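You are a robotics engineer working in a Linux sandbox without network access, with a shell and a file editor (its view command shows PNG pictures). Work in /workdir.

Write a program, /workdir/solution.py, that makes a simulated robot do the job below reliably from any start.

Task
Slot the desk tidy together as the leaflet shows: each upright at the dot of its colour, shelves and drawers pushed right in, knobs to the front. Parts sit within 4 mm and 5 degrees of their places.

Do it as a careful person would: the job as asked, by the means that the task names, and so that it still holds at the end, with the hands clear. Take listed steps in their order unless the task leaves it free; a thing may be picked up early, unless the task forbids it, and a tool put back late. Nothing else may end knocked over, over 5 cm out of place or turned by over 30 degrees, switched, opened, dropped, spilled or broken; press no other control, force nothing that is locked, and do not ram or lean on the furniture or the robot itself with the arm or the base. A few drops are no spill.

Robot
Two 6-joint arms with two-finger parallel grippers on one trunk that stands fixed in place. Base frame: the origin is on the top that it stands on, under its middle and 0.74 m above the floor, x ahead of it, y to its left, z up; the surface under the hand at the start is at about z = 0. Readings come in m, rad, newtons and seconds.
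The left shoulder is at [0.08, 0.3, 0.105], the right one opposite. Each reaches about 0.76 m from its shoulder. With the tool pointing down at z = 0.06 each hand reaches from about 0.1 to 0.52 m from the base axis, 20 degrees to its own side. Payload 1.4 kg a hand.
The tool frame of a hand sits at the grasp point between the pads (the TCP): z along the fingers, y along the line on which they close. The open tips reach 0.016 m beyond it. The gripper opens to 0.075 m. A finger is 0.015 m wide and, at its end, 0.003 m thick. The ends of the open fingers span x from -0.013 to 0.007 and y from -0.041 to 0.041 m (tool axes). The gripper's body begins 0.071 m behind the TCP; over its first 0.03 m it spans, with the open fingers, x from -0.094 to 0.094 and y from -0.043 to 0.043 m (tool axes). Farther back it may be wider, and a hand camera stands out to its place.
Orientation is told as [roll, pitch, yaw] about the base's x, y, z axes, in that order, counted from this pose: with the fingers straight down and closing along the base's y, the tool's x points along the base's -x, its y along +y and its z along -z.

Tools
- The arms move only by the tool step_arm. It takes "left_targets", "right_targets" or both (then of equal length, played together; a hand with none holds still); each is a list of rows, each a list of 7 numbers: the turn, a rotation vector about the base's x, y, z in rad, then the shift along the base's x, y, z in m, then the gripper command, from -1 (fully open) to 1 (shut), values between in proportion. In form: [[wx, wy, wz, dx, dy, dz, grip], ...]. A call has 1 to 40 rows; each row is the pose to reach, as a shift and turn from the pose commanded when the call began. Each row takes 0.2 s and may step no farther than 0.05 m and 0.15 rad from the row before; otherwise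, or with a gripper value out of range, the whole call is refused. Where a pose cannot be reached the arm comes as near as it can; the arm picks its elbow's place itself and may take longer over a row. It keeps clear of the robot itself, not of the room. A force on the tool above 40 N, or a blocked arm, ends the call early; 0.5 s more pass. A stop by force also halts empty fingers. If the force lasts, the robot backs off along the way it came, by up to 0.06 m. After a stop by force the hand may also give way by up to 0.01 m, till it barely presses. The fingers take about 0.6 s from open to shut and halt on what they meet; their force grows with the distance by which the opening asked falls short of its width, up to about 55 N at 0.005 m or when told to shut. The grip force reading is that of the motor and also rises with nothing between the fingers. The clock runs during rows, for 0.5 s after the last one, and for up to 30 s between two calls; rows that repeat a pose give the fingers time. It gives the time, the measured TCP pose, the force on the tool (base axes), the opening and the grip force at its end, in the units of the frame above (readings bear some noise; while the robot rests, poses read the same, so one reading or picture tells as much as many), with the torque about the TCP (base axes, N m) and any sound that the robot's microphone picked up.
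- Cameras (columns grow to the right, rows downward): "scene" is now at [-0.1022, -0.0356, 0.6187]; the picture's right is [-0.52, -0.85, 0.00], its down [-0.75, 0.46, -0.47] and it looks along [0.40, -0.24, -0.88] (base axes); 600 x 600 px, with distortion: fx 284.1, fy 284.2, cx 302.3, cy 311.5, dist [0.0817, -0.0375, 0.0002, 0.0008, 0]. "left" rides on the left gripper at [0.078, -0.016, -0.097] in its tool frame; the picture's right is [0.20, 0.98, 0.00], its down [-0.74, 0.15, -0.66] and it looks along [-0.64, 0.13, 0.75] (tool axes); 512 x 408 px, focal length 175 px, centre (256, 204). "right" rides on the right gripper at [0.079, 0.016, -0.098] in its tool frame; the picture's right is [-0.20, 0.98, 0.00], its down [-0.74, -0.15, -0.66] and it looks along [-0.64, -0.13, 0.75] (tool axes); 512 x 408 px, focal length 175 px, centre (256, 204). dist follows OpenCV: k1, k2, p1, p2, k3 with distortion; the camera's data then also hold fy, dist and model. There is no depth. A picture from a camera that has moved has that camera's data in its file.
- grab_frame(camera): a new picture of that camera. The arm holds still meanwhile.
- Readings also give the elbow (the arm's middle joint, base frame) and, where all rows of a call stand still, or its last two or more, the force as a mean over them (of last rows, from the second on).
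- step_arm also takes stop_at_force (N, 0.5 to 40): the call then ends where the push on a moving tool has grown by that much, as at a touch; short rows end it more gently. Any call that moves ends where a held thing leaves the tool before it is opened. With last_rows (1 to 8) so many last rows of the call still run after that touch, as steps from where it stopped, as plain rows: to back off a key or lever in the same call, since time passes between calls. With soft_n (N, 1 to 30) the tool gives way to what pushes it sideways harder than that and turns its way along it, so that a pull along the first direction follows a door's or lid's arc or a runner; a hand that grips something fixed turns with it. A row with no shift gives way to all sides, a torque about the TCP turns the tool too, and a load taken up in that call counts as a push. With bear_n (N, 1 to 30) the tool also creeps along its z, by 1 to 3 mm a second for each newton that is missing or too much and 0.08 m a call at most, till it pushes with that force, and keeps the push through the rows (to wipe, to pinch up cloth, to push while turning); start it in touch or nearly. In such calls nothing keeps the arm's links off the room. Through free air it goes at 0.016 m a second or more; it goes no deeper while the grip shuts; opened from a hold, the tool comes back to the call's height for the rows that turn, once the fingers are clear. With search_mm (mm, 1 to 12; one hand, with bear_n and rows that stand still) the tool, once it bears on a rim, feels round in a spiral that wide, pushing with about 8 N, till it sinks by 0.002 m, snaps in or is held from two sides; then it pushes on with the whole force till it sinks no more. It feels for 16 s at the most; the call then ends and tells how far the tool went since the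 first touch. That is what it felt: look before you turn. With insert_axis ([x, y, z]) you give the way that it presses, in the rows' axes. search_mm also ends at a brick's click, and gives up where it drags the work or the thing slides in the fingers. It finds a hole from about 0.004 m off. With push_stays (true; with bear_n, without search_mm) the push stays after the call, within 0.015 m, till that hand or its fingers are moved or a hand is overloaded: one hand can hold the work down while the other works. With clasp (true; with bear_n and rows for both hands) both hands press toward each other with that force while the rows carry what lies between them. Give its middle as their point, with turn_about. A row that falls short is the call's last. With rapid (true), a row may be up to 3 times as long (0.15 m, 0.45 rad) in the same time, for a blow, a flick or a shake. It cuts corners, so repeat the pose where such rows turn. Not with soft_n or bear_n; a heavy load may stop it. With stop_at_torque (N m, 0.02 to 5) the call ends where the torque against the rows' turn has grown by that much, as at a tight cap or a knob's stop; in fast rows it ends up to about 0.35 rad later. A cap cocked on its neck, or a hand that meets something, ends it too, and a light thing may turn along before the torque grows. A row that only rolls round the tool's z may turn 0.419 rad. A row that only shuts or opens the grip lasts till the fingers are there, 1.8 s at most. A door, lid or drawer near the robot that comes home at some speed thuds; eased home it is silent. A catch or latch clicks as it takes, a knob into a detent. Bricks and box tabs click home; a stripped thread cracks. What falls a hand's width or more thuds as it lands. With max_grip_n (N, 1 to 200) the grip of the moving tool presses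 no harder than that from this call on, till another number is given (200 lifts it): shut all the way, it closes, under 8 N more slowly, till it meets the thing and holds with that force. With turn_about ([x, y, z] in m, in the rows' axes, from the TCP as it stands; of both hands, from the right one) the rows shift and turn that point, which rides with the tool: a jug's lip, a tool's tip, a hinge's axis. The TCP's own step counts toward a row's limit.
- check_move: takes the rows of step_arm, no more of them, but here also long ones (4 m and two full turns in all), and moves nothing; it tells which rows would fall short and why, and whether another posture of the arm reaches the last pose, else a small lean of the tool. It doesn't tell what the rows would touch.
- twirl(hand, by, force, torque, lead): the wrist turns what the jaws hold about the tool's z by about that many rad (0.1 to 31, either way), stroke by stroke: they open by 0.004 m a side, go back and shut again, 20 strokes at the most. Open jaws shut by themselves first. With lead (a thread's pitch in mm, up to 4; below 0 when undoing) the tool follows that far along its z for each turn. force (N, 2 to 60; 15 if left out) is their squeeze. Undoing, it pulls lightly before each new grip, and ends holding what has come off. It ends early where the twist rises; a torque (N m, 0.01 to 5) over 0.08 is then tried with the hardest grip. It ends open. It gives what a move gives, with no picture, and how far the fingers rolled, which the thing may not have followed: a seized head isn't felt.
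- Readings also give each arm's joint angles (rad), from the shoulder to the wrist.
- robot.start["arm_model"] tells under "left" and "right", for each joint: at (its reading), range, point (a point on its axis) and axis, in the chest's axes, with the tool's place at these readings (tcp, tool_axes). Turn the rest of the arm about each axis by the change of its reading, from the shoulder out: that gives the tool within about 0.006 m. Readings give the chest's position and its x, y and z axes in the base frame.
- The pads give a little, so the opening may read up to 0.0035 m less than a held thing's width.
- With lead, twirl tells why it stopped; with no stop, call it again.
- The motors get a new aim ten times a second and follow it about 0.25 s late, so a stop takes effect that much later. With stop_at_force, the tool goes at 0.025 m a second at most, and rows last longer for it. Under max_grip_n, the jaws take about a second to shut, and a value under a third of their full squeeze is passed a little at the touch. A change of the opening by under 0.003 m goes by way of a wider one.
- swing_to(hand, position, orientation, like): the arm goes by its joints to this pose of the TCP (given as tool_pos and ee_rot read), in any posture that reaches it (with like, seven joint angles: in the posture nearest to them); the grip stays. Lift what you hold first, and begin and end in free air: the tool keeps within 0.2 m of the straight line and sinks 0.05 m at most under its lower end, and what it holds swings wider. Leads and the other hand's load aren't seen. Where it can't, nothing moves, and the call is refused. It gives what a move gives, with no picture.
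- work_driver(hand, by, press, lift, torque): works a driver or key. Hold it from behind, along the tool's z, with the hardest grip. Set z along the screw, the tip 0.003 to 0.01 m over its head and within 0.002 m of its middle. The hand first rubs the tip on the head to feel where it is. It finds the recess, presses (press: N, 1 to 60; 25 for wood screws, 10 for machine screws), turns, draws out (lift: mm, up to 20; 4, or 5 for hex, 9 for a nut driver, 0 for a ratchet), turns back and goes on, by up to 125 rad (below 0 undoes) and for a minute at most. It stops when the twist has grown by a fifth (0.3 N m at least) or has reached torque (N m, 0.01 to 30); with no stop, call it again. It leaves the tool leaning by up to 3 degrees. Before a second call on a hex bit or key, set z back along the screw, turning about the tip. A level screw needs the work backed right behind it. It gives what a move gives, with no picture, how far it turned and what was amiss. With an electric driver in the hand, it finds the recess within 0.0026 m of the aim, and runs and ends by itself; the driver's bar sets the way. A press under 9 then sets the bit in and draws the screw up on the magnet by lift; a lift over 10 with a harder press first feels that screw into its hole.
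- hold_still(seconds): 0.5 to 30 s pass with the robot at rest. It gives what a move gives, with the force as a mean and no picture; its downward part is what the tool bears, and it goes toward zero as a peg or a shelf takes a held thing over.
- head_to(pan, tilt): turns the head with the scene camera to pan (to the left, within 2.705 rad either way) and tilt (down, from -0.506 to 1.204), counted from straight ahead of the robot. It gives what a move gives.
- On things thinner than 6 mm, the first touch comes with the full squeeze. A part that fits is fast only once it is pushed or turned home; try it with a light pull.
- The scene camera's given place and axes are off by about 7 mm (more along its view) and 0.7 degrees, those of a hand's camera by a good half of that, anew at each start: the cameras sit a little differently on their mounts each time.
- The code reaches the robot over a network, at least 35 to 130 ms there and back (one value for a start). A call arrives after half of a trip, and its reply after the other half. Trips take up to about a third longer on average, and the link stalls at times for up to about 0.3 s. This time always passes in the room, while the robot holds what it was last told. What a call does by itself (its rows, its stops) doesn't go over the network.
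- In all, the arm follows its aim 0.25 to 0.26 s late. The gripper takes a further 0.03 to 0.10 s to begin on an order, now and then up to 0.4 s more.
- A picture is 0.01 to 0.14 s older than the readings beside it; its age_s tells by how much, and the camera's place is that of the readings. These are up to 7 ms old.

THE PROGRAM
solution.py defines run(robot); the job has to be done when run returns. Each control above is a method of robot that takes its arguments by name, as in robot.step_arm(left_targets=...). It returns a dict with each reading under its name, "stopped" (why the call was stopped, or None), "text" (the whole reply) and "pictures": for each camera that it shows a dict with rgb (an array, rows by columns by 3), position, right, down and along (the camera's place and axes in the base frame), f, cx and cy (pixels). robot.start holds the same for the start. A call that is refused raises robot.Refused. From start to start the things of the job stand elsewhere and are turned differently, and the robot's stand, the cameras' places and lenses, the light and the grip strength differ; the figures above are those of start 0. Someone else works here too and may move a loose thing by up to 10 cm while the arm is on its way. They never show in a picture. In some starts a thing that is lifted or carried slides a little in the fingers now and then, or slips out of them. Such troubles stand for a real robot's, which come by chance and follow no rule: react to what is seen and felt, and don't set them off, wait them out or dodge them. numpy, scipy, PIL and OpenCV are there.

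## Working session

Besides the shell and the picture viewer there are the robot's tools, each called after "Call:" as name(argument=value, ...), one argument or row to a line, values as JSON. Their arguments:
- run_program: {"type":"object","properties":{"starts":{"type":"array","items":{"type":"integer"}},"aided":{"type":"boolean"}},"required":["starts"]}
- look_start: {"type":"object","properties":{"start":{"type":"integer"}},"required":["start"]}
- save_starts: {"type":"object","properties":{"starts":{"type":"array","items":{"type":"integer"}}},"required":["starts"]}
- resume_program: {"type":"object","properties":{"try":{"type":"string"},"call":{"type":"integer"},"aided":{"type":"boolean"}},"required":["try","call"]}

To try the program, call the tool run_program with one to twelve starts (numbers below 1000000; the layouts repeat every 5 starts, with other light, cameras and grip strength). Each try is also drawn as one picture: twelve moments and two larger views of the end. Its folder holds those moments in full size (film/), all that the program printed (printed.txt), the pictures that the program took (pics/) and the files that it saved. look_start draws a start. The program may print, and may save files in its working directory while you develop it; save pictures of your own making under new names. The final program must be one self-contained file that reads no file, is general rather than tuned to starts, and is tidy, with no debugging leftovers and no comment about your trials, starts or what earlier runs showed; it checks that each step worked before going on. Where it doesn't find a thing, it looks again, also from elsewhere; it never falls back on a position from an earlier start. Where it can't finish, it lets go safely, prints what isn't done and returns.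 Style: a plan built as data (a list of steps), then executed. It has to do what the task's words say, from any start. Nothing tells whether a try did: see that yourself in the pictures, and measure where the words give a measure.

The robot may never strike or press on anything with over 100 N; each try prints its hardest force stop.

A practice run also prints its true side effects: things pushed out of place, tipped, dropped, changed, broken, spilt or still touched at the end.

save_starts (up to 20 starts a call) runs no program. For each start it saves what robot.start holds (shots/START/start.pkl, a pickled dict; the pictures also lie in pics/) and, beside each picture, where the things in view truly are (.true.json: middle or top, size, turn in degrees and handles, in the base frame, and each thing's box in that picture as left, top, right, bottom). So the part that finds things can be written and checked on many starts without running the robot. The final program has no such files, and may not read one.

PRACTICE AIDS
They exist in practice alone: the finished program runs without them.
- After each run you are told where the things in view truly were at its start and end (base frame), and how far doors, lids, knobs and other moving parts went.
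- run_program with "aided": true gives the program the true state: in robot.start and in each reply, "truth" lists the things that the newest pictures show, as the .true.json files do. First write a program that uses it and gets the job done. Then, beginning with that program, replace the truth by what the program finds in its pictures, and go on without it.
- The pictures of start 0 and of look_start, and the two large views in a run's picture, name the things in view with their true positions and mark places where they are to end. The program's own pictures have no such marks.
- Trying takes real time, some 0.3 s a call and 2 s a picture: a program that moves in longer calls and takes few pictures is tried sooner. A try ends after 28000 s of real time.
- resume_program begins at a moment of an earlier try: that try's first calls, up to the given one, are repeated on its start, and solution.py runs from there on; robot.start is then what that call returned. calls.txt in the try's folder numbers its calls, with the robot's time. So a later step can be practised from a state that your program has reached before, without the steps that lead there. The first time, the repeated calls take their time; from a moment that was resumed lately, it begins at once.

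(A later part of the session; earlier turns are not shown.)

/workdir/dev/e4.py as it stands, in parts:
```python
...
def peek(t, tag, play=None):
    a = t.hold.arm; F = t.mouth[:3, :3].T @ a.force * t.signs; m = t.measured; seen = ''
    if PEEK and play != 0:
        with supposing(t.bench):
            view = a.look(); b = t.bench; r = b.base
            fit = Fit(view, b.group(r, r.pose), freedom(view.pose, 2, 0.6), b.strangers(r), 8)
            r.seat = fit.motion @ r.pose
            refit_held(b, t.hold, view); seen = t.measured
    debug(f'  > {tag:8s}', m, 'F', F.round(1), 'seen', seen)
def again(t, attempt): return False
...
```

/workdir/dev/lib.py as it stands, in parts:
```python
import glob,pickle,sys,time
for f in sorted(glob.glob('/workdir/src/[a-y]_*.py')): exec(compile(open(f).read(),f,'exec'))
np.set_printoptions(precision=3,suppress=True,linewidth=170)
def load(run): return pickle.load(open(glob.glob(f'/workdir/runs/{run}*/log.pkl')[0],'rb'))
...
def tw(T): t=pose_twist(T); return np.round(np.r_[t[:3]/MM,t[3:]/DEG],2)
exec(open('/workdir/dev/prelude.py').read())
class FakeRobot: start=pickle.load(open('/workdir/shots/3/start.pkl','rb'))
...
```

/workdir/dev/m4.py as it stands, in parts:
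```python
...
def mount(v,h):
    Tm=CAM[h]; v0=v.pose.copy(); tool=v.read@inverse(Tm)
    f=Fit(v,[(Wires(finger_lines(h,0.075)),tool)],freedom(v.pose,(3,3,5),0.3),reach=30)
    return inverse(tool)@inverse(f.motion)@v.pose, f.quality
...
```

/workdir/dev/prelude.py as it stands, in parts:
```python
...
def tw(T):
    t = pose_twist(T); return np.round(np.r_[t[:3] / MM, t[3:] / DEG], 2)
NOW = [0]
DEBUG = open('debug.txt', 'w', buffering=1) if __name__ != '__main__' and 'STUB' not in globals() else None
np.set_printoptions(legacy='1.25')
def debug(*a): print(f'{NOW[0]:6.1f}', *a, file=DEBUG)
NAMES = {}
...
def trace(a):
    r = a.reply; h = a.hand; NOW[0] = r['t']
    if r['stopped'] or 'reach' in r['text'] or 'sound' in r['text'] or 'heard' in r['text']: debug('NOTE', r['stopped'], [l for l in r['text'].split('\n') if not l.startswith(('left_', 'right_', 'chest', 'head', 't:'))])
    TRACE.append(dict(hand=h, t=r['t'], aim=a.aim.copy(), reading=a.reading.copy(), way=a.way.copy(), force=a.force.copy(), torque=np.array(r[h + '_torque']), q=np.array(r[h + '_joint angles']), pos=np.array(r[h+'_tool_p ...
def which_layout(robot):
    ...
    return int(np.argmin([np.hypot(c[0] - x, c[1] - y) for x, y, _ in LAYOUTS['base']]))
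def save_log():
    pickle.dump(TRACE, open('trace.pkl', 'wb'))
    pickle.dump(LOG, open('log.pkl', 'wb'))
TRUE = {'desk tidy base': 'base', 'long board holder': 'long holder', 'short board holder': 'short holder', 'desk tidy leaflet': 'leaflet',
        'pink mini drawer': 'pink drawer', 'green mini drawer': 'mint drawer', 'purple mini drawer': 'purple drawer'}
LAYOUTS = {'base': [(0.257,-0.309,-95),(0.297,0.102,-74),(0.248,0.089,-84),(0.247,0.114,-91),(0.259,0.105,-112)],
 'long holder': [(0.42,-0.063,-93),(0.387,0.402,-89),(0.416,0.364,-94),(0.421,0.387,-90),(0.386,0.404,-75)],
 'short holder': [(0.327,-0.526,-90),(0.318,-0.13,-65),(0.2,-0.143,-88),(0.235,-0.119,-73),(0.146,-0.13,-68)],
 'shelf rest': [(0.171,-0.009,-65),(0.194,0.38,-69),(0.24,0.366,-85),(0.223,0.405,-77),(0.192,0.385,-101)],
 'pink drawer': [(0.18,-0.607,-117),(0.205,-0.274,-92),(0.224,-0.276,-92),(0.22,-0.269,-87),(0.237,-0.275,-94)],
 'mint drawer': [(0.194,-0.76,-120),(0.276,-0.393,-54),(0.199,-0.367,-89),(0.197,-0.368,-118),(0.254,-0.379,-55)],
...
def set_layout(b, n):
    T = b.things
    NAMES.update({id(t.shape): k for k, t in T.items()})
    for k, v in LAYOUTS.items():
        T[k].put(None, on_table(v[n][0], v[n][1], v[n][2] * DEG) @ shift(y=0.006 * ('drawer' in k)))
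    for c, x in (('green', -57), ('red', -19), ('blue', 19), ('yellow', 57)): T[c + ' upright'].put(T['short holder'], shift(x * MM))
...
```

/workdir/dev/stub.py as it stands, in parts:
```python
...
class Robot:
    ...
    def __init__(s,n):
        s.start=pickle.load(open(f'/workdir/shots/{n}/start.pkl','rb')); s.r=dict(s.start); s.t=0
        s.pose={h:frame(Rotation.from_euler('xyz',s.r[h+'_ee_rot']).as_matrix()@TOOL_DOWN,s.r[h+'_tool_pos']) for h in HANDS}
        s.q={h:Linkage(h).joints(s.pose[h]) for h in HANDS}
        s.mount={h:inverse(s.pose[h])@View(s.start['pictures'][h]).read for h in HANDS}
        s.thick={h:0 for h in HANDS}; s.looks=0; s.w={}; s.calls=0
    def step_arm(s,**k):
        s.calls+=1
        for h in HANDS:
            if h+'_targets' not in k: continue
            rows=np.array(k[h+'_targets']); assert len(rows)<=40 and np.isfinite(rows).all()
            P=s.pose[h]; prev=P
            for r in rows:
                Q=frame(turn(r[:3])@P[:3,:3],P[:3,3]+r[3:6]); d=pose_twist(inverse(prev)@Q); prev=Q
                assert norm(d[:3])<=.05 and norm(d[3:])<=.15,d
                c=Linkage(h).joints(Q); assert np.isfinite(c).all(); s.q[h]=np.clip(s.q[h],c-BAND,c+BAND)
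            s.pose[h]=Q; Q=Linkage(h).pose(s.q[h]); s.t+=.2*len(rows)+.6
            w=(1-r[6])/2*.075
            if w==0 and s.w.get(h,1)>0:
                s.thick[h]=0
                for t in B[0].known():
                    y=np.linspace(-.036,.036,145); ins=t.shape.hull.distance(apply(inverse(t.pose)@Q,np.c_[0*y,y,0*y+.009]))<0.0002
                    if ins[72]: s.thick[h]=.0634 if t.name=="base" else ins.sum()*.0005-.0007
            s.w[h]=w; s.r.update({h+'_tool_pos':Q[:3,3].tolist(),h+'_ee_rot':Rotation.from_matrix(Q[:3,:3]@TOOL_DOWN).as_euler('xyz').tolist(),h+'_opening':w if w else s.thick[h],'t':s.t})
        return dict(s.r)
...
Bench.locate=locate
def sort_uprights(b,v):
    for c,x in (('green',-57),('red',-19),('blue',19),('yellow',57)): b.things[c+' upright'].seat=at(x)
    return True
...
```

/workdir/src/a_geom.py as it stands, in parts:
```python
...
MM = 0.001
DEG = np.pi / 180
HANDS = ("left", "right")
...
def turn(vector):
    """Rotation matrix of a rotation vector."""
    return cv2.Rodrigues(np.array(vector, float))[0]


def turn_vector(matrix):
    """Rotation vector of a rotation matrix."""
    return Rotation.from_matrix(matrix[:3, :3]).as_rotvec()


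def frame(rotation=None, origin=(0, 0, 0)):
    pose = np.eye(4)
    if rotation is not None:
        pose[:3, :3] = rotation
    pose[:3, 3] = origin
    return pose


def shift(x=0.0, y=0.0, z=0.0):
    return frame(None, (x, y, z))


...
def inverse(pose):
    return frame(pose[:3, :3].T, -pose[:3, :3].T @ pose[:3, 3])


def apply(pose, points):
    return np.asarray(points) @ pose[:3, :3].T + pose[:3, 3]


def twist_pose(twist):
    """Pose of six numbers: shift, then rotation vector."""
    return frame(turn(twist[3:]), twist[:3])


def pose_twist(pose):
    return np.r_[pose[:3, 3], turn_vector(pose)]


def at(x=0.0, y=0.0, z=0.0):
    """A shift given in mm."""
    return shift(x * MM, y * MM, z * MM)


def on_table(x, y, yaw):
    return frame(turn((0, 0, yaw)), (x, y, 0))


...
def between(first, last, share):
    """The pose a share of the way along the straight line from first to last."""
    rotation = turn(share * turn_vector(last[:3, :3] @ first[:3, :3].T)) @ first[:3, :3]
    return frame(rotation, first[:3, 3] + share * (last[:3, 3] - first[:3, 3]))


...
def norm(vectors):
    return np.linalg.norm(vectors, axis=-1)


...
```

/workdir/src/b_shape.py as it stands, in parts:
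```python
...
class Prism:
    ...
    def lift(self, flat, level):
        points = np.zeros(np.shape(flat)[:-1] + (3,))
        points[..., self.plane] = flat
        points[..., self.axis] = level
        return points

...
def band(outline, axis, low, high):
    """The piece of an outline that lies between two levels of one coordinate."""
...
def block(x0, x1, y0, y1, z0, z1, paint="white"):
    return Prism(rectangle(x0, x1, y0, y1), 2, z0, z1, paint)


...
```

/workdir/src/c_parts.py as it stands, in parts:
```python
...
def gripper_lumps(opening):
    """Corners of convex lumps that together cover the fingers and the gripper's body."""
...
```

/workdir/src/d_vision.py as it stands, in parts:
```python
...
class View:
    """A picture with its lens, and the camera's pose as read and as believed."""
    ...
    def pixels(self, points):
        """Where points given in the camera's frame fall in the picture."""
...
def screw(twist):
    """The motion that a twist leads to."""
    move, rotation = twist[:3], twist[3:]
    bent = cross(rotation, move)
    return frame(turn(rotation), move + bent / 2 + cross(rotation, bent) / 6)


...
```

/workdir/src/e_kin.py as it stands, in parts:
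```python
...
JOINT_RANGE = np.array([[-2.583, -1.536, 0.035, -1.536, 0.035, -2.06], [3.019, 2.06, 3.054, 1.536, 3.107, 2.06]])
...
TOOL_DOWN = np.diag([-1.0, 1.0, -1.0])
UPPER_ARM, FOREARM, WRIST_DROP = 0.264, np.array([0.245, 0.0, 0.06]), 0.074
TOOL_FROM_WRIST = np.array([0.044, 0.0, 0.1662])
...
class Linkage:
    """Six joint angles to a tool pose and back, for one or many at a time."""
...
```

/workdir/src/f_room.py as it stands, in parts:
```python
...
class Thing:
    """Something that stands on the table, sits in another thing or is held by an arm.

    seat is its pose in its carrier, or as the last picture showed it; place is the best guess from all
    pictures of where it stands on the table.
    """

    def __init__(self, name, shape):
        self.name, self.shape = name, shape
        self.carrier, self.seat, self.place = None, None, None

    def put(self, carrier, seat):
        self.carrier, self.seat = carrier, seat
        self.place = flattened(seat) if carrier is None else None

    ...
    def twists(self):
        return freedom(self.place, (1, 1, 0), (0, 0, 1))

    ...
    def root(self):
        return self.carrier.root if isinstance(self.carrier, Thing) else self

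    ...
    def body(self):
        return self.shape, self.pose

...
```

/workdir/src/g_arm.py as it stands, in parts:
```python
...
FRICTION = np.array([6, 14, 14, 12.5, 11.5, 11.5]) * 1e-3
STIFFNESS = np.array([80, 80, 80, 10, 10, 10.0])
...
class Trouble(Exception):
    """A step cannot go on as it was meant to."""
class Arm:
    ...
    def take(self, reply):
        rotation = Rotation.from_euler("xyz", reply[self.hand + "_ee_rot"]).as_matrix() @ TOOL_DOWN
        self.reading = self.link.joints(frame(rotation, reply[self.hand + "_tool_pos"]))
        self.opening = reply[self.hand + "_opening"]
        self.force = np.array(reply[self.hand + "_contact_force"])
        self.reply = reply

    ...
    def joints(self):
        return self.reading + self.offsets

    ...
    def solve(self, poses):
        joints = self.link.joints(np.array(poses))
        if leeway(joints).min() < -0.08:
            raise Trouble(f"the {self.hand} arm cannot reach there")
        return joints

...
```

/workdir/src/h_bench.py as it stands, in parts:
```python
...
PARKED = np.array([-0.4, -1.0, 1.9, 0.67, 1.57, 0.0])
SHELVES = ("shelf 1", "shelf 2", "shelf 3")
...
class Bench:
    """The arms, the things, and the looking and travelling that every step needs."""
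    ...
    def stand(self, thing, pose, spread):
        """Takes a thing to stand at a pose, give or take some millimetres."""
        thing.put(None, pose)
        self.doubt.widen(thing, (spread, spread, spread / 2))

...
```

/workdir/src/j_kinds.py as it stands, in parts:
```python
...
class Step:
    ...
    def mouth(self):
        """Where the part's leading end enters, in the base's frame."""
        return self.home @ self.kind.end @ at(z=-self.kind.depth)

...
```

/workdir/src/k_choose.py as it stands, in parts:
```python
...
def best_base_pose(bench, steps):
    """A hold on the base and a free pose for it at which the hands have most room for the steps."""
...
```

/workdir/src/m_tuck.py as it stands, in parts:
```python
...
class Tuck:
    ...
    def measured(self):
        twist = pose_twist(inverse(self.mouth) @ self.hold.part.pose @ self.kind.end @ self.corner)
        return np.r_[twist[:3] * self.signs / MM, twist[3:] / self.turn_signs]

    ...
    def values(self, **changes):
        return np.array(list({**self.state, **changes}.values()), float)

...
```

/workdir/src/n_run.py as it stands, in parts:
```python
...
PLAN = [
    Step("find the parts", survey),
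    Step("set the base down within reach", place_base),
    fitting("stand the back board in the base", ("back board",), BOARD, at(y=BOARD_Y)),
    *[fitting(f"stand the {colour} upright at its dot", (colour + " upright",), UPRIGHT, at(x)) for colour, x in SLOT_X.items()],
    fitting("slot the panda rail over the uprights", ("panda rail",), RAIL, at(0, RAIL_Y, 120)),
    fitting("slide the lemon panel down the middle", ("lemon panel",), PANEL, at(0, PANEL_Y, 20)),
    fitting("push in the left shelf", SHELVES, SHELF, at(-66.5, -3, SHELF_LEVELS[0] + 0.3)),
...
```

```bash
mkdir -p /workdir/dev && cd /workdir/dev && cat > phys.py <<'EOF'
"""My own rough contact model of the arms and the kit, with a stand-in for the picture fits."""
import sys,pickle,time,types,glob,os
import mujoco
mod=types.ModuleType('sol'); sys.modules['sol']=mod; g=mod.__dict__; g['STUB']=1
for f in sorted(glob.glob(os.environ.get('SRC','/workdir/src')+'/[a-y]_*.py'))+['/workdir/dev/prelude.py']: exec(compile(open(f).read(),f,'exec'),g)
globals().update({k:v for k,v in g.items() if not k.startswith('__')})
def S(v): return ' '.join('%.7g'%x for x in np.ravel(v))
def quat(R): q=Rotation.from_matrix(R[:3,:3]).as_quat(); return np.r_[q[3],q[:3]]
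CELLS={'upright':[(-60,60,0,20),(-60,60,20,134),(-60,21.7,134,150),(28.3,60,134,150)],'board':[(-200,200,0,20),(-200,200,20,200)],
 'rail':[(-200,200,14,40),(-200,200,40,80)]+[(a,b,0,14) for a,b in zip((-200,-96.5,-36.5,36.5,96.5),(-96.5,-36.5,36.5,96.5,200))],
 'panel':[(-50,50,-1,62),(-50,0,62,80),(0,50,62,80)]}
def pieces(name,shape):
    solids=shape.solids
    if name=='long holder':
        solids=[block(-125,125,-55,55,0,5)]+[block(-125,125,a,b,5,20) for a,b in ((-55,-39.6),(-32.4,-3.6),(3.6,32.4),(39.6,55))]
        solids+=[block(*sorted((s*h,s*125)),y-3.6,y+3.6,5,20) for y,h in ((-36,35.6),(0,111.6),(36,80.6)) for s in (1,-1)]
    if name=='short holder':
        e=[-80]+[x+s for x in (-57,-19,19,57) for s in (-5.1,5.1)]+[80]
        solids=[block(-80,80,-50,50,0,5),block(-80,80,-50,-36.6,5,20),block(-80,80,30.6,50,5,20)]+[block(a,b,-36.6,30.6,5,20) for a,b in zip(e[::2],e[1::2])]
    cells=CELLS.get(name.split()[-1],[(-999,999,-999,999)])
    for p in solids:
        for a,b,c,d in cells:
            o=band(p.corner/MM,0,a+1e-4,b-1e-4)
            if len(o)>2: o=band(o,1,c+1e-4,d-1e-4)
            if len(o)<3: continue
            o=np.array(o)
            if abs(np.sum(o[:,0]*np.roll(o[:,1],-1)-o[:,1]*np.roll(o[:,0],-1)))<1: continue
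            o=o.round(2)*MM; o=o[ConvexHull(o).vertices]
            V=np.r_[p.lift(o,p.low),p.lift(o,p.high)]
            if name=='lemon panel': V[:,0]*=34.72/35
            if name in SHELVES: V[:,0]*=28.25/28.5
            yield V
class Robot:
    class Refused(Exception): pass
    def __init__(s,n,seed,poses,joints=None,mu=None,frozen=()):
        s.rng=r=np.random.default_rng(seed); s.mu=mu=mu or r.uniform(.35,.8)
        s.start=pickle.load(open(f'/workdir/shots/{n}/start.pkl','rb')); s.r=dict(s.start); s.t=0; s.calls=s.looks=0; s.peak=0; s.hook=None
        s.link={h:Linkage(h) for h in HANDS}
        P={h:frame(Rotation.from_euler('xyz',s.r[h+'_ee_rot']).as_matrix()@TOOL_DOWN,s.r[h+'_tool_pos']) for h in HANDS}
        s.mount={h:inverse(P[h])@View(s.start['pictures'][h]).read for h in HANDS}
        s.mount_err={h:twist_pose(r.normal(size=6)*np.repeat((.4*MM,.1*DEG),3)) for h in HANDS}
        s.off={h:r.normal(size=6)*np.array((.7,.7,.7,1.8,1.8,1.8))*DEG for h in HANDS}
        s.kit=g['_kit'](); assets=[]; body=[]; act=[]; eq=[]
        def geom(V,extra):
            lo,hi=V.min(0),V.max(0)
            if len(V)==8 and np.allclose(np.minimum(abs(V-lo),abs(V-hi)),0,atol=1e-6): return f'<geom type="box" pos="{S((lo+hi)/2)}" size="{S((hi-lo)/2)}" {extra}/>'
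            assets.append(f'<mesh name="m{len(assets)}" vertex="{S(V)}"/>'); return f'<geom type="mesh" mesh="m{len(assets)-1}" {extra}/>'
        for name,T in poses.items():
            G=''.join(geom(V,f'density="600" friction="{mu} .005 .0001" contype="{4 if name in frozen else 1}" conaffinity="{3 if name in frozen else 7}"') for V in pieces(name,s.kit[name].shape))
            body.append(f'<body name="{name}" pos="{S(T[:3,3])}" quat="{S(quat(T))}">{"" if name in frozen else "<freejoint/>"}{G}</body>')
        for h in HANDS:
            L=s.link[h]; sd=L.side; fr=FRICTION*STIFFNESS*r.uniform(.8,1.25,6); gc=r.uniform(.93,.98)
            spec=[(L.foot,(0,0,0),(0,0,-sd),.5,(0,0,0)),((.02,0,0),(0,0,0),Y,1.2,(0,0,.13)),((0,0,UPPER_ARM),(0,-np.pi/2,0),Y,.9,FOREARM/2),(FOREARM,(0,-np.pi/2,0),Y,.35,(0,0,-.04)),
                  ((0,0,-WRIST_DROP),(-sd*np.pi/2,0,0),(sd,0,0),.35,(0,0,-.02)),((0,0,0),(0,0,0),(0,0,sd),.5,(0,0,-.07))]
            x=''
            for k,(p,e,a,m,c) in enumerate(spec):
                x+=f'<body pos="{S(p)}" quat="{S(quat(turn(e)))}" gravcomp="{gc}"><inertial pos="{S(c)}" mass="{m}" diaginertia=".002 .002 .001"/><joint name="{h}{k}" axis="{S(a)}" armature="{.03 if k<3 else .004}" frictionloss="{fr[k]}" solimpfriction=".9999 .9999 .001" solreffriction=".004 1"/>'
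                if k in (0,4,5): x+=f'<joint name="{h}b{k}" axis="{S(a)}" armature=".002" damping=".3" stiffness="{30 if k==0 else 3}" range="{S(np.array((-1,1))*(.06 if k==0 else .2)*DEG)}" solreflimit=".006 1"/>'
                act.append(f'<position name="{h}{k}" joint="{h}{k}" kp="{STIFFNESS[k]}" kv="{5 if k<3 else 1.5}"/>')
            lumps=gripper_lumps(0); C='contype="2" conaffinity="5" mass="0"'
            x+=f'<body name="{h}" pos="{S(TOOL_DOWN@TOOL_FROM_WRIST)}" quat="{S(quat(TOOL_DOWN))}">'+''.join(geom(V,C) for V in lumps[6:])
            for i,side in enumerate((-1,1)):
                x+=f'<body name="{h}f{i}" gravcomp="1"><inertial pos="0 0 -.03" mass=".05" diaginertia="1e-4 1e-4 1e-4"/><joint name="{h}f{i}" type="slide" axis="0 {side} 0" range="0 .0375" armature=".3"/>'
                for V in lumps[3*i:3*i+3]:
                    V=V.copy(); V[:,1]=side*np.maximum(abs(V[:,1]),1.2*MM); x+=geom(V,C+' friction=".6 .005 .0001"')
                x+=f'<geom type="box" pos="0 {side*.0015} .0105" size=".004 .0015 .0055" {C} priority="1" friction=".6 .005 .0001" solref=".005 1" solimp=".97 .99 .001"/></body>'
                act.append(f'<position name="{h}f{i}" joint="{h}f{i}" kp="22000" kv="250" forcerange="-55 55"/>')
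            eq.append(f'<joint joint1="{h}f0" joint2="{h}f1" solref=".004 1" solimp=".999 .999 .001"/>')
            body.append(x+'</body>'*7)
        xml=f'''<mujoco><compiler angle="radian" boundmass="1e-5" boundinertia="1e-9"/><option timestep="0.002" integrator="implicitfast" cone="elliptic" impratio="10" tolerance="1e-6"><flag multiccd="enable"/></option>
        <default><geom solref=".004 1" solimp=".98 .995 .001"/></default><asset>{"".join(assets)}</asset>
        <worldbody><geom name="table" type="plane" size="2 2 .1" contype="4" conaffinity="3" priority="1" friction=".65 .005 .0001"/>{"".join(body)}</worldbody>
        <equality>{"".join(eq)}</equality><actuator>{"".join(act)}</actuator></mujoco>'''
        s.m=m=mujoco.MjModel.from_xml_string(xml); s.d=d=mujoco.MjData(m); s.names=list(poses)
        s.qa={h:[m.joint(f'{h}{k}').qposadr[0] for k in range(6)] for h in HANDS}; s.fa={h:[m.joint(f'{h}f{k}').qposadr[0] for k in range(2)] for h in HANDS}
        s.ca={h:[m.actuator(f'{h}{k}').id for k in range(6)] for h in HANDS}; s.ga={h:[m.actuator(f'{h}f{k}').id for k in range(2)] for h in HANDS}
        s.cmd={}; s.w={}; s.aimw={}
        for h in HANDS:
            q=s.link[h].joints(P[h]) if joints is None else joints-s.off[h]
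            s.cmd[h]=s.link[h].pose(q); d.qpos[s.qa[h]]=d.ctrl[s.ca[h]]=q+s.off[h]; d.qpos[s.fa[h]]=d.ctrl[s.ga[h]]=s.w[h]=s.aimw[h]=.0375
        s.tick(5); s.start=dict(s.reply()); s.start['pictures']={**s.start['pictures'],**{h:s.grab_frame(h)['pictures'][h] for h in HANDS}}
    def true(s,name): b=s.d.body(name); return frame(b.xmat.reshape(3,3),b.xpos)
    def place(s,name,T):
        a=s.m.jnt_qposadr[s.m.body(name).jntadr[0]]; s.d.qpos[a:a+7]=np.r_[T[:3,3],quat(T)]; mujoco.mj_forward(s.m,s.d)
    def contacts(s,name,skip=HANDS):
        out=[]; i=s.m.body(name).id; f=np.zeros(6)
        for k,c in enumerate(s.d.contact):
            a,b=s.m.geom_bodyid[c.geom]
            if i in (a,b):
                o=s.m.body(a if b==i else b).name
                if o.startswith(skip): continue
                mujoco.mj_contactForce(s.m,s.d,k,f); F=c.frame.reshape(3,3).T@f[:3]*(1 if b==i else -1)
                if norm(F)>.02: out.append((o,c.pos.copy(),F))
        return out
    def tick(s,n=1):
        for _ in range(n):
            for _ in range(5):
                for h in HANDS: s.w[h]+=np.clip(s.aimw[h]-s.w[h],-.0013,.0013); s.d.ctrl[s.ga[h]]=s.w[h] if s.aimw[h]>0 or s.w[h]>0 else -.003
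                mujoco.mj_step(s.m,s.d,10)
            s.t+=.1
            if s.hook: s.hook(s)
    def reply(s):
        for h in HANDS:
            q=s.d.qpos[s.qa[h]]; Q=s.link[h].pose(q-s.off[h]); J=s.link[h].twists(q); W=np.linalg.lstsq(J.T,-STIFFNESS*(s.d.ctrl[s.ca[h]]-q),rcond=1e-4)[0]
            s.r.update({h+'_tool_pos':Q[:3,3].tolist(),h+'_ee_rot':Rotation.from_matrix(Q[:3,:3]@TOOL_DOWN).as_euler('xyz').tolist(),h+'_opening':max(0,s.d.qpos[s.fa[h]].sum()-.0006*(s.aimw[h]==0)),h+'_contact_force':W[:3],'t':s.t,'stopped':None,'text':''})
        return dict(s.r)
    def step_arm(s,**k):
        s.calls+=1; s.tick()
        H=[h for h in HANDS if h+'_targets' in k]; P=dict(s.cmd); n=len(k[H[0]+'_targets']); assert n<=40
        for i in range(n):
            Q={}
            for h in H:
                r=np.array(k[h+'_targets'][i]); Q[h]=frame(turn(r[:3])@P[h][:3,:3],P[h][:3,3]+r[3:6]); d=pose_twist(inverse(s.cmd[h])@Q[h])
                if not(norm(d[:3])<=.05 and norm(d[3:])<=.15): raise s.Refused('step')
                s.aimw[h]=(1-r[6])/2*.0375
            for share in (.5,1):
                for h in H:
                    c=s.link[h].joints(between(s.cmd[h],Q[h],share))
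                    if np.isfinite(c).all(): s.d.ctrl[s.ca[h]]=np.clip(c,*JOINT_RANGE)+s.off[h]
                s.tick()
            s.cmd.update(Q)
        s.tick(5); return s.reply()
    def hold_still(s,seconds): s.tick(int(seconds*10)); return s.reply()
    def grab_frame(s,camera):
        s.looks+=1; p=dict(s.start['pictures'][camera])
        if camera!='scene':
            C=s.link[camera].pose(s.d.qpos[s.qa[camera]]-s.off[camera])@s.mount[camera]; p.update(position=C[:3,3],right=C[:3,0],down=C[:3,1],along=C[:3,2])
            p['true']=s.true(camera)@s.mount[camera]@s.mount_err[camera]
        p['world']={k:s.true(k) for k in s.names}; p['noise']=s.rng.integers(1<<30)
        return {'pictures':{camera:p}}
    def head_to(s,**k): return s.reply()
_vi=View.__init__
def view_init(s,p): _vi(s,p); s.true=p.get('true',s.read); s.world=p.get('world'); s.noise=p.get('noise',0); s.head='true' not in p
View.__init__=view_init
def seen_pose(view,name):
    r=np.random.default_rng(view.noise+len(name)); T=view.world[name]; k=3 if view.head else 1
    return view.pose@inverse(view.true)@T@twist_pose(r.normal(size=6)*np.repeat((.25*MM,.12*DEG),3)*k)
class FakeFit(Fit):
    def __init__(s,view,bodies,twists,others=(),reach=10):
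        shape,pose=bodies[0]; name=NAMES.get(id(shape)); s.amounts=np.zeros(twists.shape[1]); s.motion=np.eye(4); s.quality=.9; s.count=300; s.doubt=twists@twists.T*1e-2
        if name is None or name not in view.world: return
        T=seen_pose(view,name); pts=shape.points[::max(1,len(shape.points)//60)]; eye=inverse(view.pose)
        if 'upright' in name and abs(apply(inverse(T),view.pose[:3,3])[0])<.03 and view.world[name][2,3]>.012:
            e=np.random.default_rng(view.noise).normal(size=3); T=T@at(z=125)@twist_pose(np.r_[0,e[0]*MM*.7,e[1]*MM*.7,e[2]*.7*DEG,0,0])@at(z=-125)
        want=view.pixels(apply(eye@T,pts)); ok=(apply(eye@T,pts)[:,2]>.03)&np.all((want>0)&(want<view.size),1)
        if ok.sum()<6: s.quality=0.; s.count=0; return
        pts,want=pts[ok],want[ok]; f=lambda a:(view.pixels(apply(eye@screw(twists@a)@pose,pts))-want).ravel()
        if np.median(norm(f(s.amounts).reshape(-1,2)))>reach*1.3: s.quality=.22; return
        for _ in range(3):
            e=f(s.amounts); J=np.stack([(f(s.amounts+d*.01)-e)*100 for d in np.eye(len(s.amounts))],1); H=J.T@J/.6**2+np.eye(J.shape[1])
            s.amounts=np.clip(s.amounts-np.linalg.solve(H,J.T@e/.6**2+s.amounts),-4,4)
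        s.motion=screw(twists@s.amounts); s.doubt=twists@np.linalg.solve(H,twists.T)
        s.quality=.2+.6*np.exp(-.25*np.sum(f(s.amounts).reshape(-1,2)**2,1)/.8**2).mean()
g['Fit']=FakeFit
def locate(self,view,root,area):
    T=seen_pose(view,root.name); ok=np.all((T[:2,3]>area[0]-.02)&(T[:2,3]<area[1]+.02)) and T[2,2]>.95
    return T,.8*ok
Bench.locate=locate
ORDER=(('green',-57),('red',-19),('blue',19),('yellow',57))
def sort_uprights(b,v):
    for c,x in ORDER: b.things[c+' upright'].seat=at(x)
    return True
g['sort_uprights']=sort_uprights; g['keep']=lambda *a:None; g['save_log']=lambda:None
def layout(n,rng=None):
    T=g['_kit']()
    for k,v in LAYOUTS.items(): T[k].put(None,on_table(*v[n%5][:2],v[n%5][2]*DEG)@shift(y=0.006*('drawer' in k)))
    for c,x in ORDER: T[c+' upright'].seat=at(x)
    return T
def errors(r,steps):
    B=inverse(r.true('base')); out={}
    for st in steps:
        if st.parts:
            E=[inverse(st.home)@B@r.true(p) for p in st.parts if p in r.names]; mid=r.kit[st.parts[0]].shape.middle
            out[st.title]=min(((round(norm(apply(e,mid)-mid)/MM,1),round(norm(turn_vector(e))/DEG,1)) for e in E))
    return out
EOF
cat > one.py <<'EOF'
"""python3 one.py LAYOUT SEED FIRST [LAST]: some steps in my contact model, the earlier ones taken as done"""
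exec(open('/workdir/dev/phys.py').read())
def base_pose(n):
    f=f'/tmp/basepose{n}.pkl'
    if not os.path.exists(f):
        class F: start=pickle.load(open(f'/workdir/shots/{n}/start.pkl','rb'))
        b=Bench(F); set_layout(b,n%5); pickle.dump(best_base_pose(b,[s for s in PLAN if s.parts])[1],open(f,'wb'))
    return pickle.load(open(f,'rb'))
def trial(n,seed,first,last,mu=None):
    T=layout(n); e=np.random.default_rng(seed).normal(size=3); T['base'].put(None,base_pose(n)@on_table(e[0]*.003,e[1]*.003,e[2]*1.5*DEG)); done={}
    for st in PLAN[2:first]:
        p=[p for p in st.parts if p not in done][0]; done[p]=st.home; T[p].put(T['base'],st.home)
    busy={'base',*done,*[p for st in PLAN[first:last+1] for p in st.parts]}; busy|={T[p].root.name for p in busy}
    busy|={k for k,t in T.items() if t.root.name in busy}
    r=Robot(n,seed,{k:t.pose for k,t in T.items()},PARKED,mu,[k for k in T if k not in busy]); b=Bench(r); R[:]=[r]
    for k,t in T.items():
        if t.carrier is None: b.stand(b.things[k],t.pose,2)
        else: b.things[k].put(b.things[t.carrier.name],t.seat)
    for a in b.arms:
        a.offsets=r.off[a.hand]+r.rng.normal(size=6)*.25*DEG; a.calibrated=True; i=b.doubt.span[a]; b.doubt.matrix[i,i]=.3**2
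    i=b.doubt.span[b.head]; b.doubt.matrix[i,i]*=.01
    B0=r.true('base'); note=''; t0=time.time(); COUNT[:]=[0]
    try:
        for st in PLAN[first:last+1]: debug('STEP',st.title); st.action(b,st)
    except Trouble as t: note=str(t)
    E=errors(r,PLAN[:last+1]); worst=max(E.values(),key=lambda v:max(v[0]/4,v[1]/5)); d=tw(inverse(B0)@r.true('base'))
    ok=worst[0]<3 and worst[1]<4 and not note
    print(f'RESULT {"ok  " if ok else "FAIL"} layout {n} seed {seed} step {first} mu {r.mu:.2f} tucks {COUNT[0]} worst {worst} base {d[[0,1,5]].round(0)} sim {r.t:.0f} cpu {time.time()-t0:.0f} {note}',flush=True)
    return r,b
R=[]; COUNT=[0]
def peek(t,tag,play=None):
    r=R[0]; M=r.true('base')@t.step.mouth@t.corner; p=t.hold.part; w=pose_twist(inverse(M)@r.true(p.name)@t.kind.end@t.corner); COUNT[0]+=tag=='hover'
    C=[f"{o.split()[0]}@{(apply(inverse(M),x)*t.signs/MM).round(0)}{(F@M[:3,:3]*t.signs).round(1)}" for o,x,F in sorted(r.contacts(p.name),key=lambda c:-norm(c[2]))[:3]]
    debug(f'  > {tag:8s}',t.measured.round(1),'true',np.r_[w[:3]*t.signs/MM,w[3:]/t.turn_signs].round(1),*C)
g['peek']=peek; g['trace']=lambda a:NOW.__setitem__(0,a.reply['t']); g['again']=lambda *a:False
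if __name__=='__main__':
    a=list(map(int,sys.argv[1:])); trial(a[0],a[1],a[2],a[-1])
EOF
export OMP_NUM_THREADS=1 OPENBLAS_NUM_THREADS=1; time python3 one.py 3 0 2 2>&1 | grep -vE "settle|learn|offsets|find |refit" | sed 's/\[ */[/g; s/ *\]/]/g; s/  */ /g' | cut -c1-230 | tail -50
```

```text
 0.0 stopover pink drawer right 0.23 [270. -280. 0. -0. -0. -135.]
 0.0 hold push in the pink drawer pink drawer right 0 40 0.22
 0.0 push right 0.3 [0. 0.77 -0.64] [-0. -0.64 -0.77]
 0.0 hold push in the mint drawer mint drawer right 0 40 0.1
 0.0 stopover mint drawer right 0.11 [210. -400. 0. 0. 0. -45.]
 0.0 hold push in the mint drawer mint drawer left 0 40 0.14
 0.0 push right 0.3 [-0.38 0.66 -0.64] [0.32 -0.56 -0.77]
 0.0 hold push in the purple drawer purple drawer right 2 46 0.18
 0.0 push right 0.31 [-0.43 0.75 -0.5] [0.25 -0.43 -0.87]
 0.0 STEP stand the back board in the base
 0.0 hold stand the back board in the base back board left 2 14 0.04
 1.7 travel left 0.025 2 0.78 [-0.13 0.42 1.13 1.47 1.58 -1.7]
 15.3 gripped back board [0.08 0.02 -0.04 0.02 -0. -0.03] 0.005109706161346029
 18.5 == tuck back board 0 [1 1 1]
 18.5 travel left 0.025 3 0.41 [0.48 0.3 1.41 1.46 1.51 -0.67]
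 27.1 > hover [-2.9 -2.7 -6.3 1.4 6. 0.5] true [-2.4 -3.7 -6.1 1.7 5.9 0.7]
 29.1 > touch [-4.3 -8.4 3. 2.5 6.3 0.7] true [-3.2 -6.5 0.3 0.9 6.1 0.9] base@[-6. -6. 0.][-0. -0.4 -1.]
 31.5 > slide [2.2 -8.9 4.9 2.7 5.7 1.1] true [0.2 -5. 1.1 0.4 6. 0.4] base@[0. -5. 0.][-1.8 -0.6 -0.9] base@[-6. -67. 0.][0. -0. -0.1]
 33.3 > untilt [1.7 -7. 5.7 2.4 1. 0.6] true [0.2 -5.1 3.8 1.4 1.3 0.2] base@[-0. -160. 0.][-0.3 1.1 -2.6]
 35.3 > sweep [0.6 -1.2 8.7 1.9 1.4 -0.2] true [-0. -5.6 12.3 4.5 1.6 0.1] base@[0. -5. 0.][-1.3 -0.2 0.] base@[-0. -160. 0.][-0.4 -0.1 -1.] base@[0. 16. 0.][0.3 -0.2 -0.8]
 38.5 > level [-0.4 -4.7 11.9 4.6 -0.3 -0.3] true [0.2 -4.9 12.3 4.5 -0.5 -0.] base@[-6. -160. 0.][0. 0.2 -3.3] base@[-6. 17. 0.][-0.5 -0.1 -2.3]
 40.3 > work in [-0.3 -4.9 12.2 4.5 -0.6 -0.2] true [0.3 -4.9 12.2 4.5 -0.7 -0.] base@[-6. -160. 0.][0.1 0.4 -5.2] base@[-6. 17. 0.][-0. -0. -3.4] base@[0. -5. 12.][-0.5 -0. 0.]
 43.5 > work in [0.5 -5.4 12.4 4.5 -0.8 0.1] true [0.3 -4.9 12.2 4.5 -0.9 0.] base@[-6. -160. 0.][0.7 0.4 -5.7] base@[-6. 17. 0.][1.2 -0. -3.] base@[0. -5. 12.][-2. -0.1 -1.1]
 46.7 > work in [0.3 -4.8 13. 4.5 -0.8 -0.1] true [0.1 -4.9 12.2 4.5 -0.9 -0.] base@[-6. -160. 0.][0.7 0. -6.] base@[-6. 17. 0.][-0.7 -0.5 -4.5]
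 50.9 seen back board [-4.16 -0.04 7.91 -0.23 4.33 -0.08]
 50.9 push left 0.35 [0.15 0.09 -0.98] [-0.85 -0.49 -0.17]
 52.1 travel left 0.025 2 0.15 [0.47 0.15 1.51 1.31 1.54 -0.16]
 54.7 seen back board [-5.48 0.18 8.04 -0.17 4.41 0.24]
 58.1 pushed back board 6.0 5.5 [9.38 -4.24 12.87]
 60.1 seen back board [-4.46 -0.4 8.06 -0.05 4.4 0.31]
 60.1 push left 0.35 [0.15 0.09 -0.98] [-0.85 -0.49 -0.17]
 60.1 travel left 0.025 2 0.03 [0.47 0.15 1.51 1.31 1.54 -0.17]
 61.9 seen back board [-4.71 -0.32 8.59 0.16 4.35 -0.26]
 65.5 pushed back board 5.4 4.5 [8.68 -6.05 14.09]
 67.5 seen back board [-4.48 0.01 7.64 -0.05 4.22 0.09]
 67.5 push left 0.35 [0.15 0.09 -0.98] [-0.85 -0.49 -0.17]
 67.5 travel left 0.025 2 0.03 [0.47 0.15 1.51 1.31 1.54 -0.17]
 69.3 seen back board [-4.73 -0.22 7.84 -0.26 4.36 0.09]
 72.7 pushed back board 6.2 5.2 [8.71 -5.56 14.62]
 74.7 seen back board [-4.47 0.39 7.87 0.16 4.49 0.13]
 74.7 push left 0.35 [0.15 0.09 -0.98] [-0.85 -0.49 -0.17]
 74.7 travel left 0.025 2 0.03 [0.47 0.15 1.51 1.31 1.54 -0.17]
 76.5 seen back board [-5.09 -0.12 7.35 0.11 4.72 0.02]
 79.9 pushed back board 6.7 5.4 [8.21 -6.08 20.7]
 81.9 seen back board [-4.43 -0.08 8.33 -0.09 4.49 0.21]
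 81.9 push left 0.35 [0.15 0.09 -0.98] [-0.85 -0.49 -0.17]
 81.9 travel left 0.025 2 0.03 [0.47 0.15 1.51 1.31 1.54 -0.17]
 83.7 seen back board [-5.1 -0.23 8.14 0.16 4.26 0.38]
 87.1 pushed back board 5.9 5.5 [8.41 -3.06 21.07]
RESULT FAIL layout 3 seed 0 step 2 mu 0.64 tucks 1 worst (7.8, 4.5) base [-0. 0. 0.] sim 89 cpu 7 the back board does not go right in
real	0m12.367s
user	0m11.852s
sys	0m0.369s
```

```bash
cd /workdir/dev && cat > pv.py <<'EOF'
exec(open('/workdir/dev/one.py').read().replace("if __name__=='__main__'","if 0"))
def stop(bench,hold,step):
    r=R[0]; h=hold.arm.hand; n=hold.part.name; i=r.m.body(n).id; j=r.m.body(h).id
    for tq in (0.05,.1,.15,.2,.25,.3,.35,.4,.5):
        A=inverse(r.true(h))@r.true(n); y=r.true(h)[:3,1]; r.d.xfrc_applied[i,3:]=y*tq; r.d.xfrc_applied[j,3:]=-y*tq; r.tick(10)
        print('PV',tq,tw(inverse(r.true(h))@r.true(n)@inverse(A)))
    raise Trouble('x')
g['tuck_in']=stop
trial(3,0,2,2)
EOF
export OMP_NUM_THREADS=1 OPENBLAS_NUM_THREADS=1; python3 pv.py | grep PV
```

```text
PV 0.05 [-0.18 -0.    0.02 -0.    0.93 -0.  ]
PV 0.1 [-0.32  0.    0.02  0.    1.72  0.  ]
PV 0.15 [-0.46 -0.    0.02 -0.    2.51  0.  ]
PV 0.2 [-0.6   0.    0.03  0.    3.29  0.  ]
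PV 0.25 [-0.74 -0.    0.04 -0.    4.06  0.  ]
PV 0.3 [-0.88  0.    0.05  0.    4.83  0.  ]
PV 0.35 [-0.82 -0.    0.04 -0.    4.51  0.02]
PV 0.4 [-0.58  0.    0.01  0.02  2.71 -0.01]
PV 0.5 [-0.52  0.   -0.01  0.02  2.69 -0.02]
```

```bash
cd /workdir/dev && export OMP_NUM_THREADS=1 OPENBLAS_NUM_THREADS=1; sed -i 's/impratio="10" tolerance/impratio="10" noslip_iterations="4" tolerance/' phys.py; time python3 pv.py | grep -E "PV|RES"; sed -i 's/impratio="10" noslip_iterations="4" tolerance/impratio="300" tolerance/' phys.py; time python3 pv.py | grep -E "PV|RES"
```

```text
PV 0.05 [-0.14 -0.    0.    0.    0.74  0.  ]
PV 0.1 [-0.26 -0.    0.01 -0.    1.37  0.  ]
PV 0.15 [-0.37  0.    0.01  0.    1.99 -0.  ]
PV 0.2 [-0.49 -0.    0.01 -0.01  2.61  0.  ]
PV 0.25 [-0.61 -0.    0.02  0.    3.22  0.  ]
PV 0.3 [-0.71 -0.    0.03 -0.    3.82 -0.  ]
PV 0.35 [-0.83  0.    0.04  0.    4.42  0.  ]
PV 0.4 [-0.58 -0.   -0.09 -0.01  3.99  0.  ]
PV 0.5 [-0.84  0.   -0.17  0.02  3.86  0.01]
RESULT FAIL layout 3 seed 0 step 2 mu 0.64 tucks 0 worst (265.0, 33.9) base [ 0.  0. -0.] sim 28 cpu 4 x
PV 0.05 [-0.21 -0.    0.22 -0.    0.03 -0.  ]
PV 0.1 [-0.27  0.    0.07  0.    0.09 -0.  ]
PV 0.15 [-0.27  0.    0.07  0.    0.12 -0.  ]
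PV 0.2 [-0.4   0.    0.09  0.    0.17 -0.  ]
PV 0.25 [-0.11  0.    0.02  0.    0.15  0.  ]
PV 0.3 [-0.3  -0.    0.07 -0.    0.2  -0.  ]
PV 0.35 [-0.13  0.    0.02  0.    0.2   0.  ]
PV 0.4 [-0.13  0.    0.02  0.    0.23  0.  ]
PV 0.5 [-2.58 -0.    0.51 -0.   13.15  0.01]
RESULT FAIL layout 3 seed 0 step 2 mu 0.64 tucks 0 worst (259.7, 27.7) base [0. 0. 0.] sim 28 cpu 2 x
real	0m5.293s
user	0m5.104s
sys	0m0.095s

real	0m2.567s
user	0m2.503s
sys	0m0.039s
```

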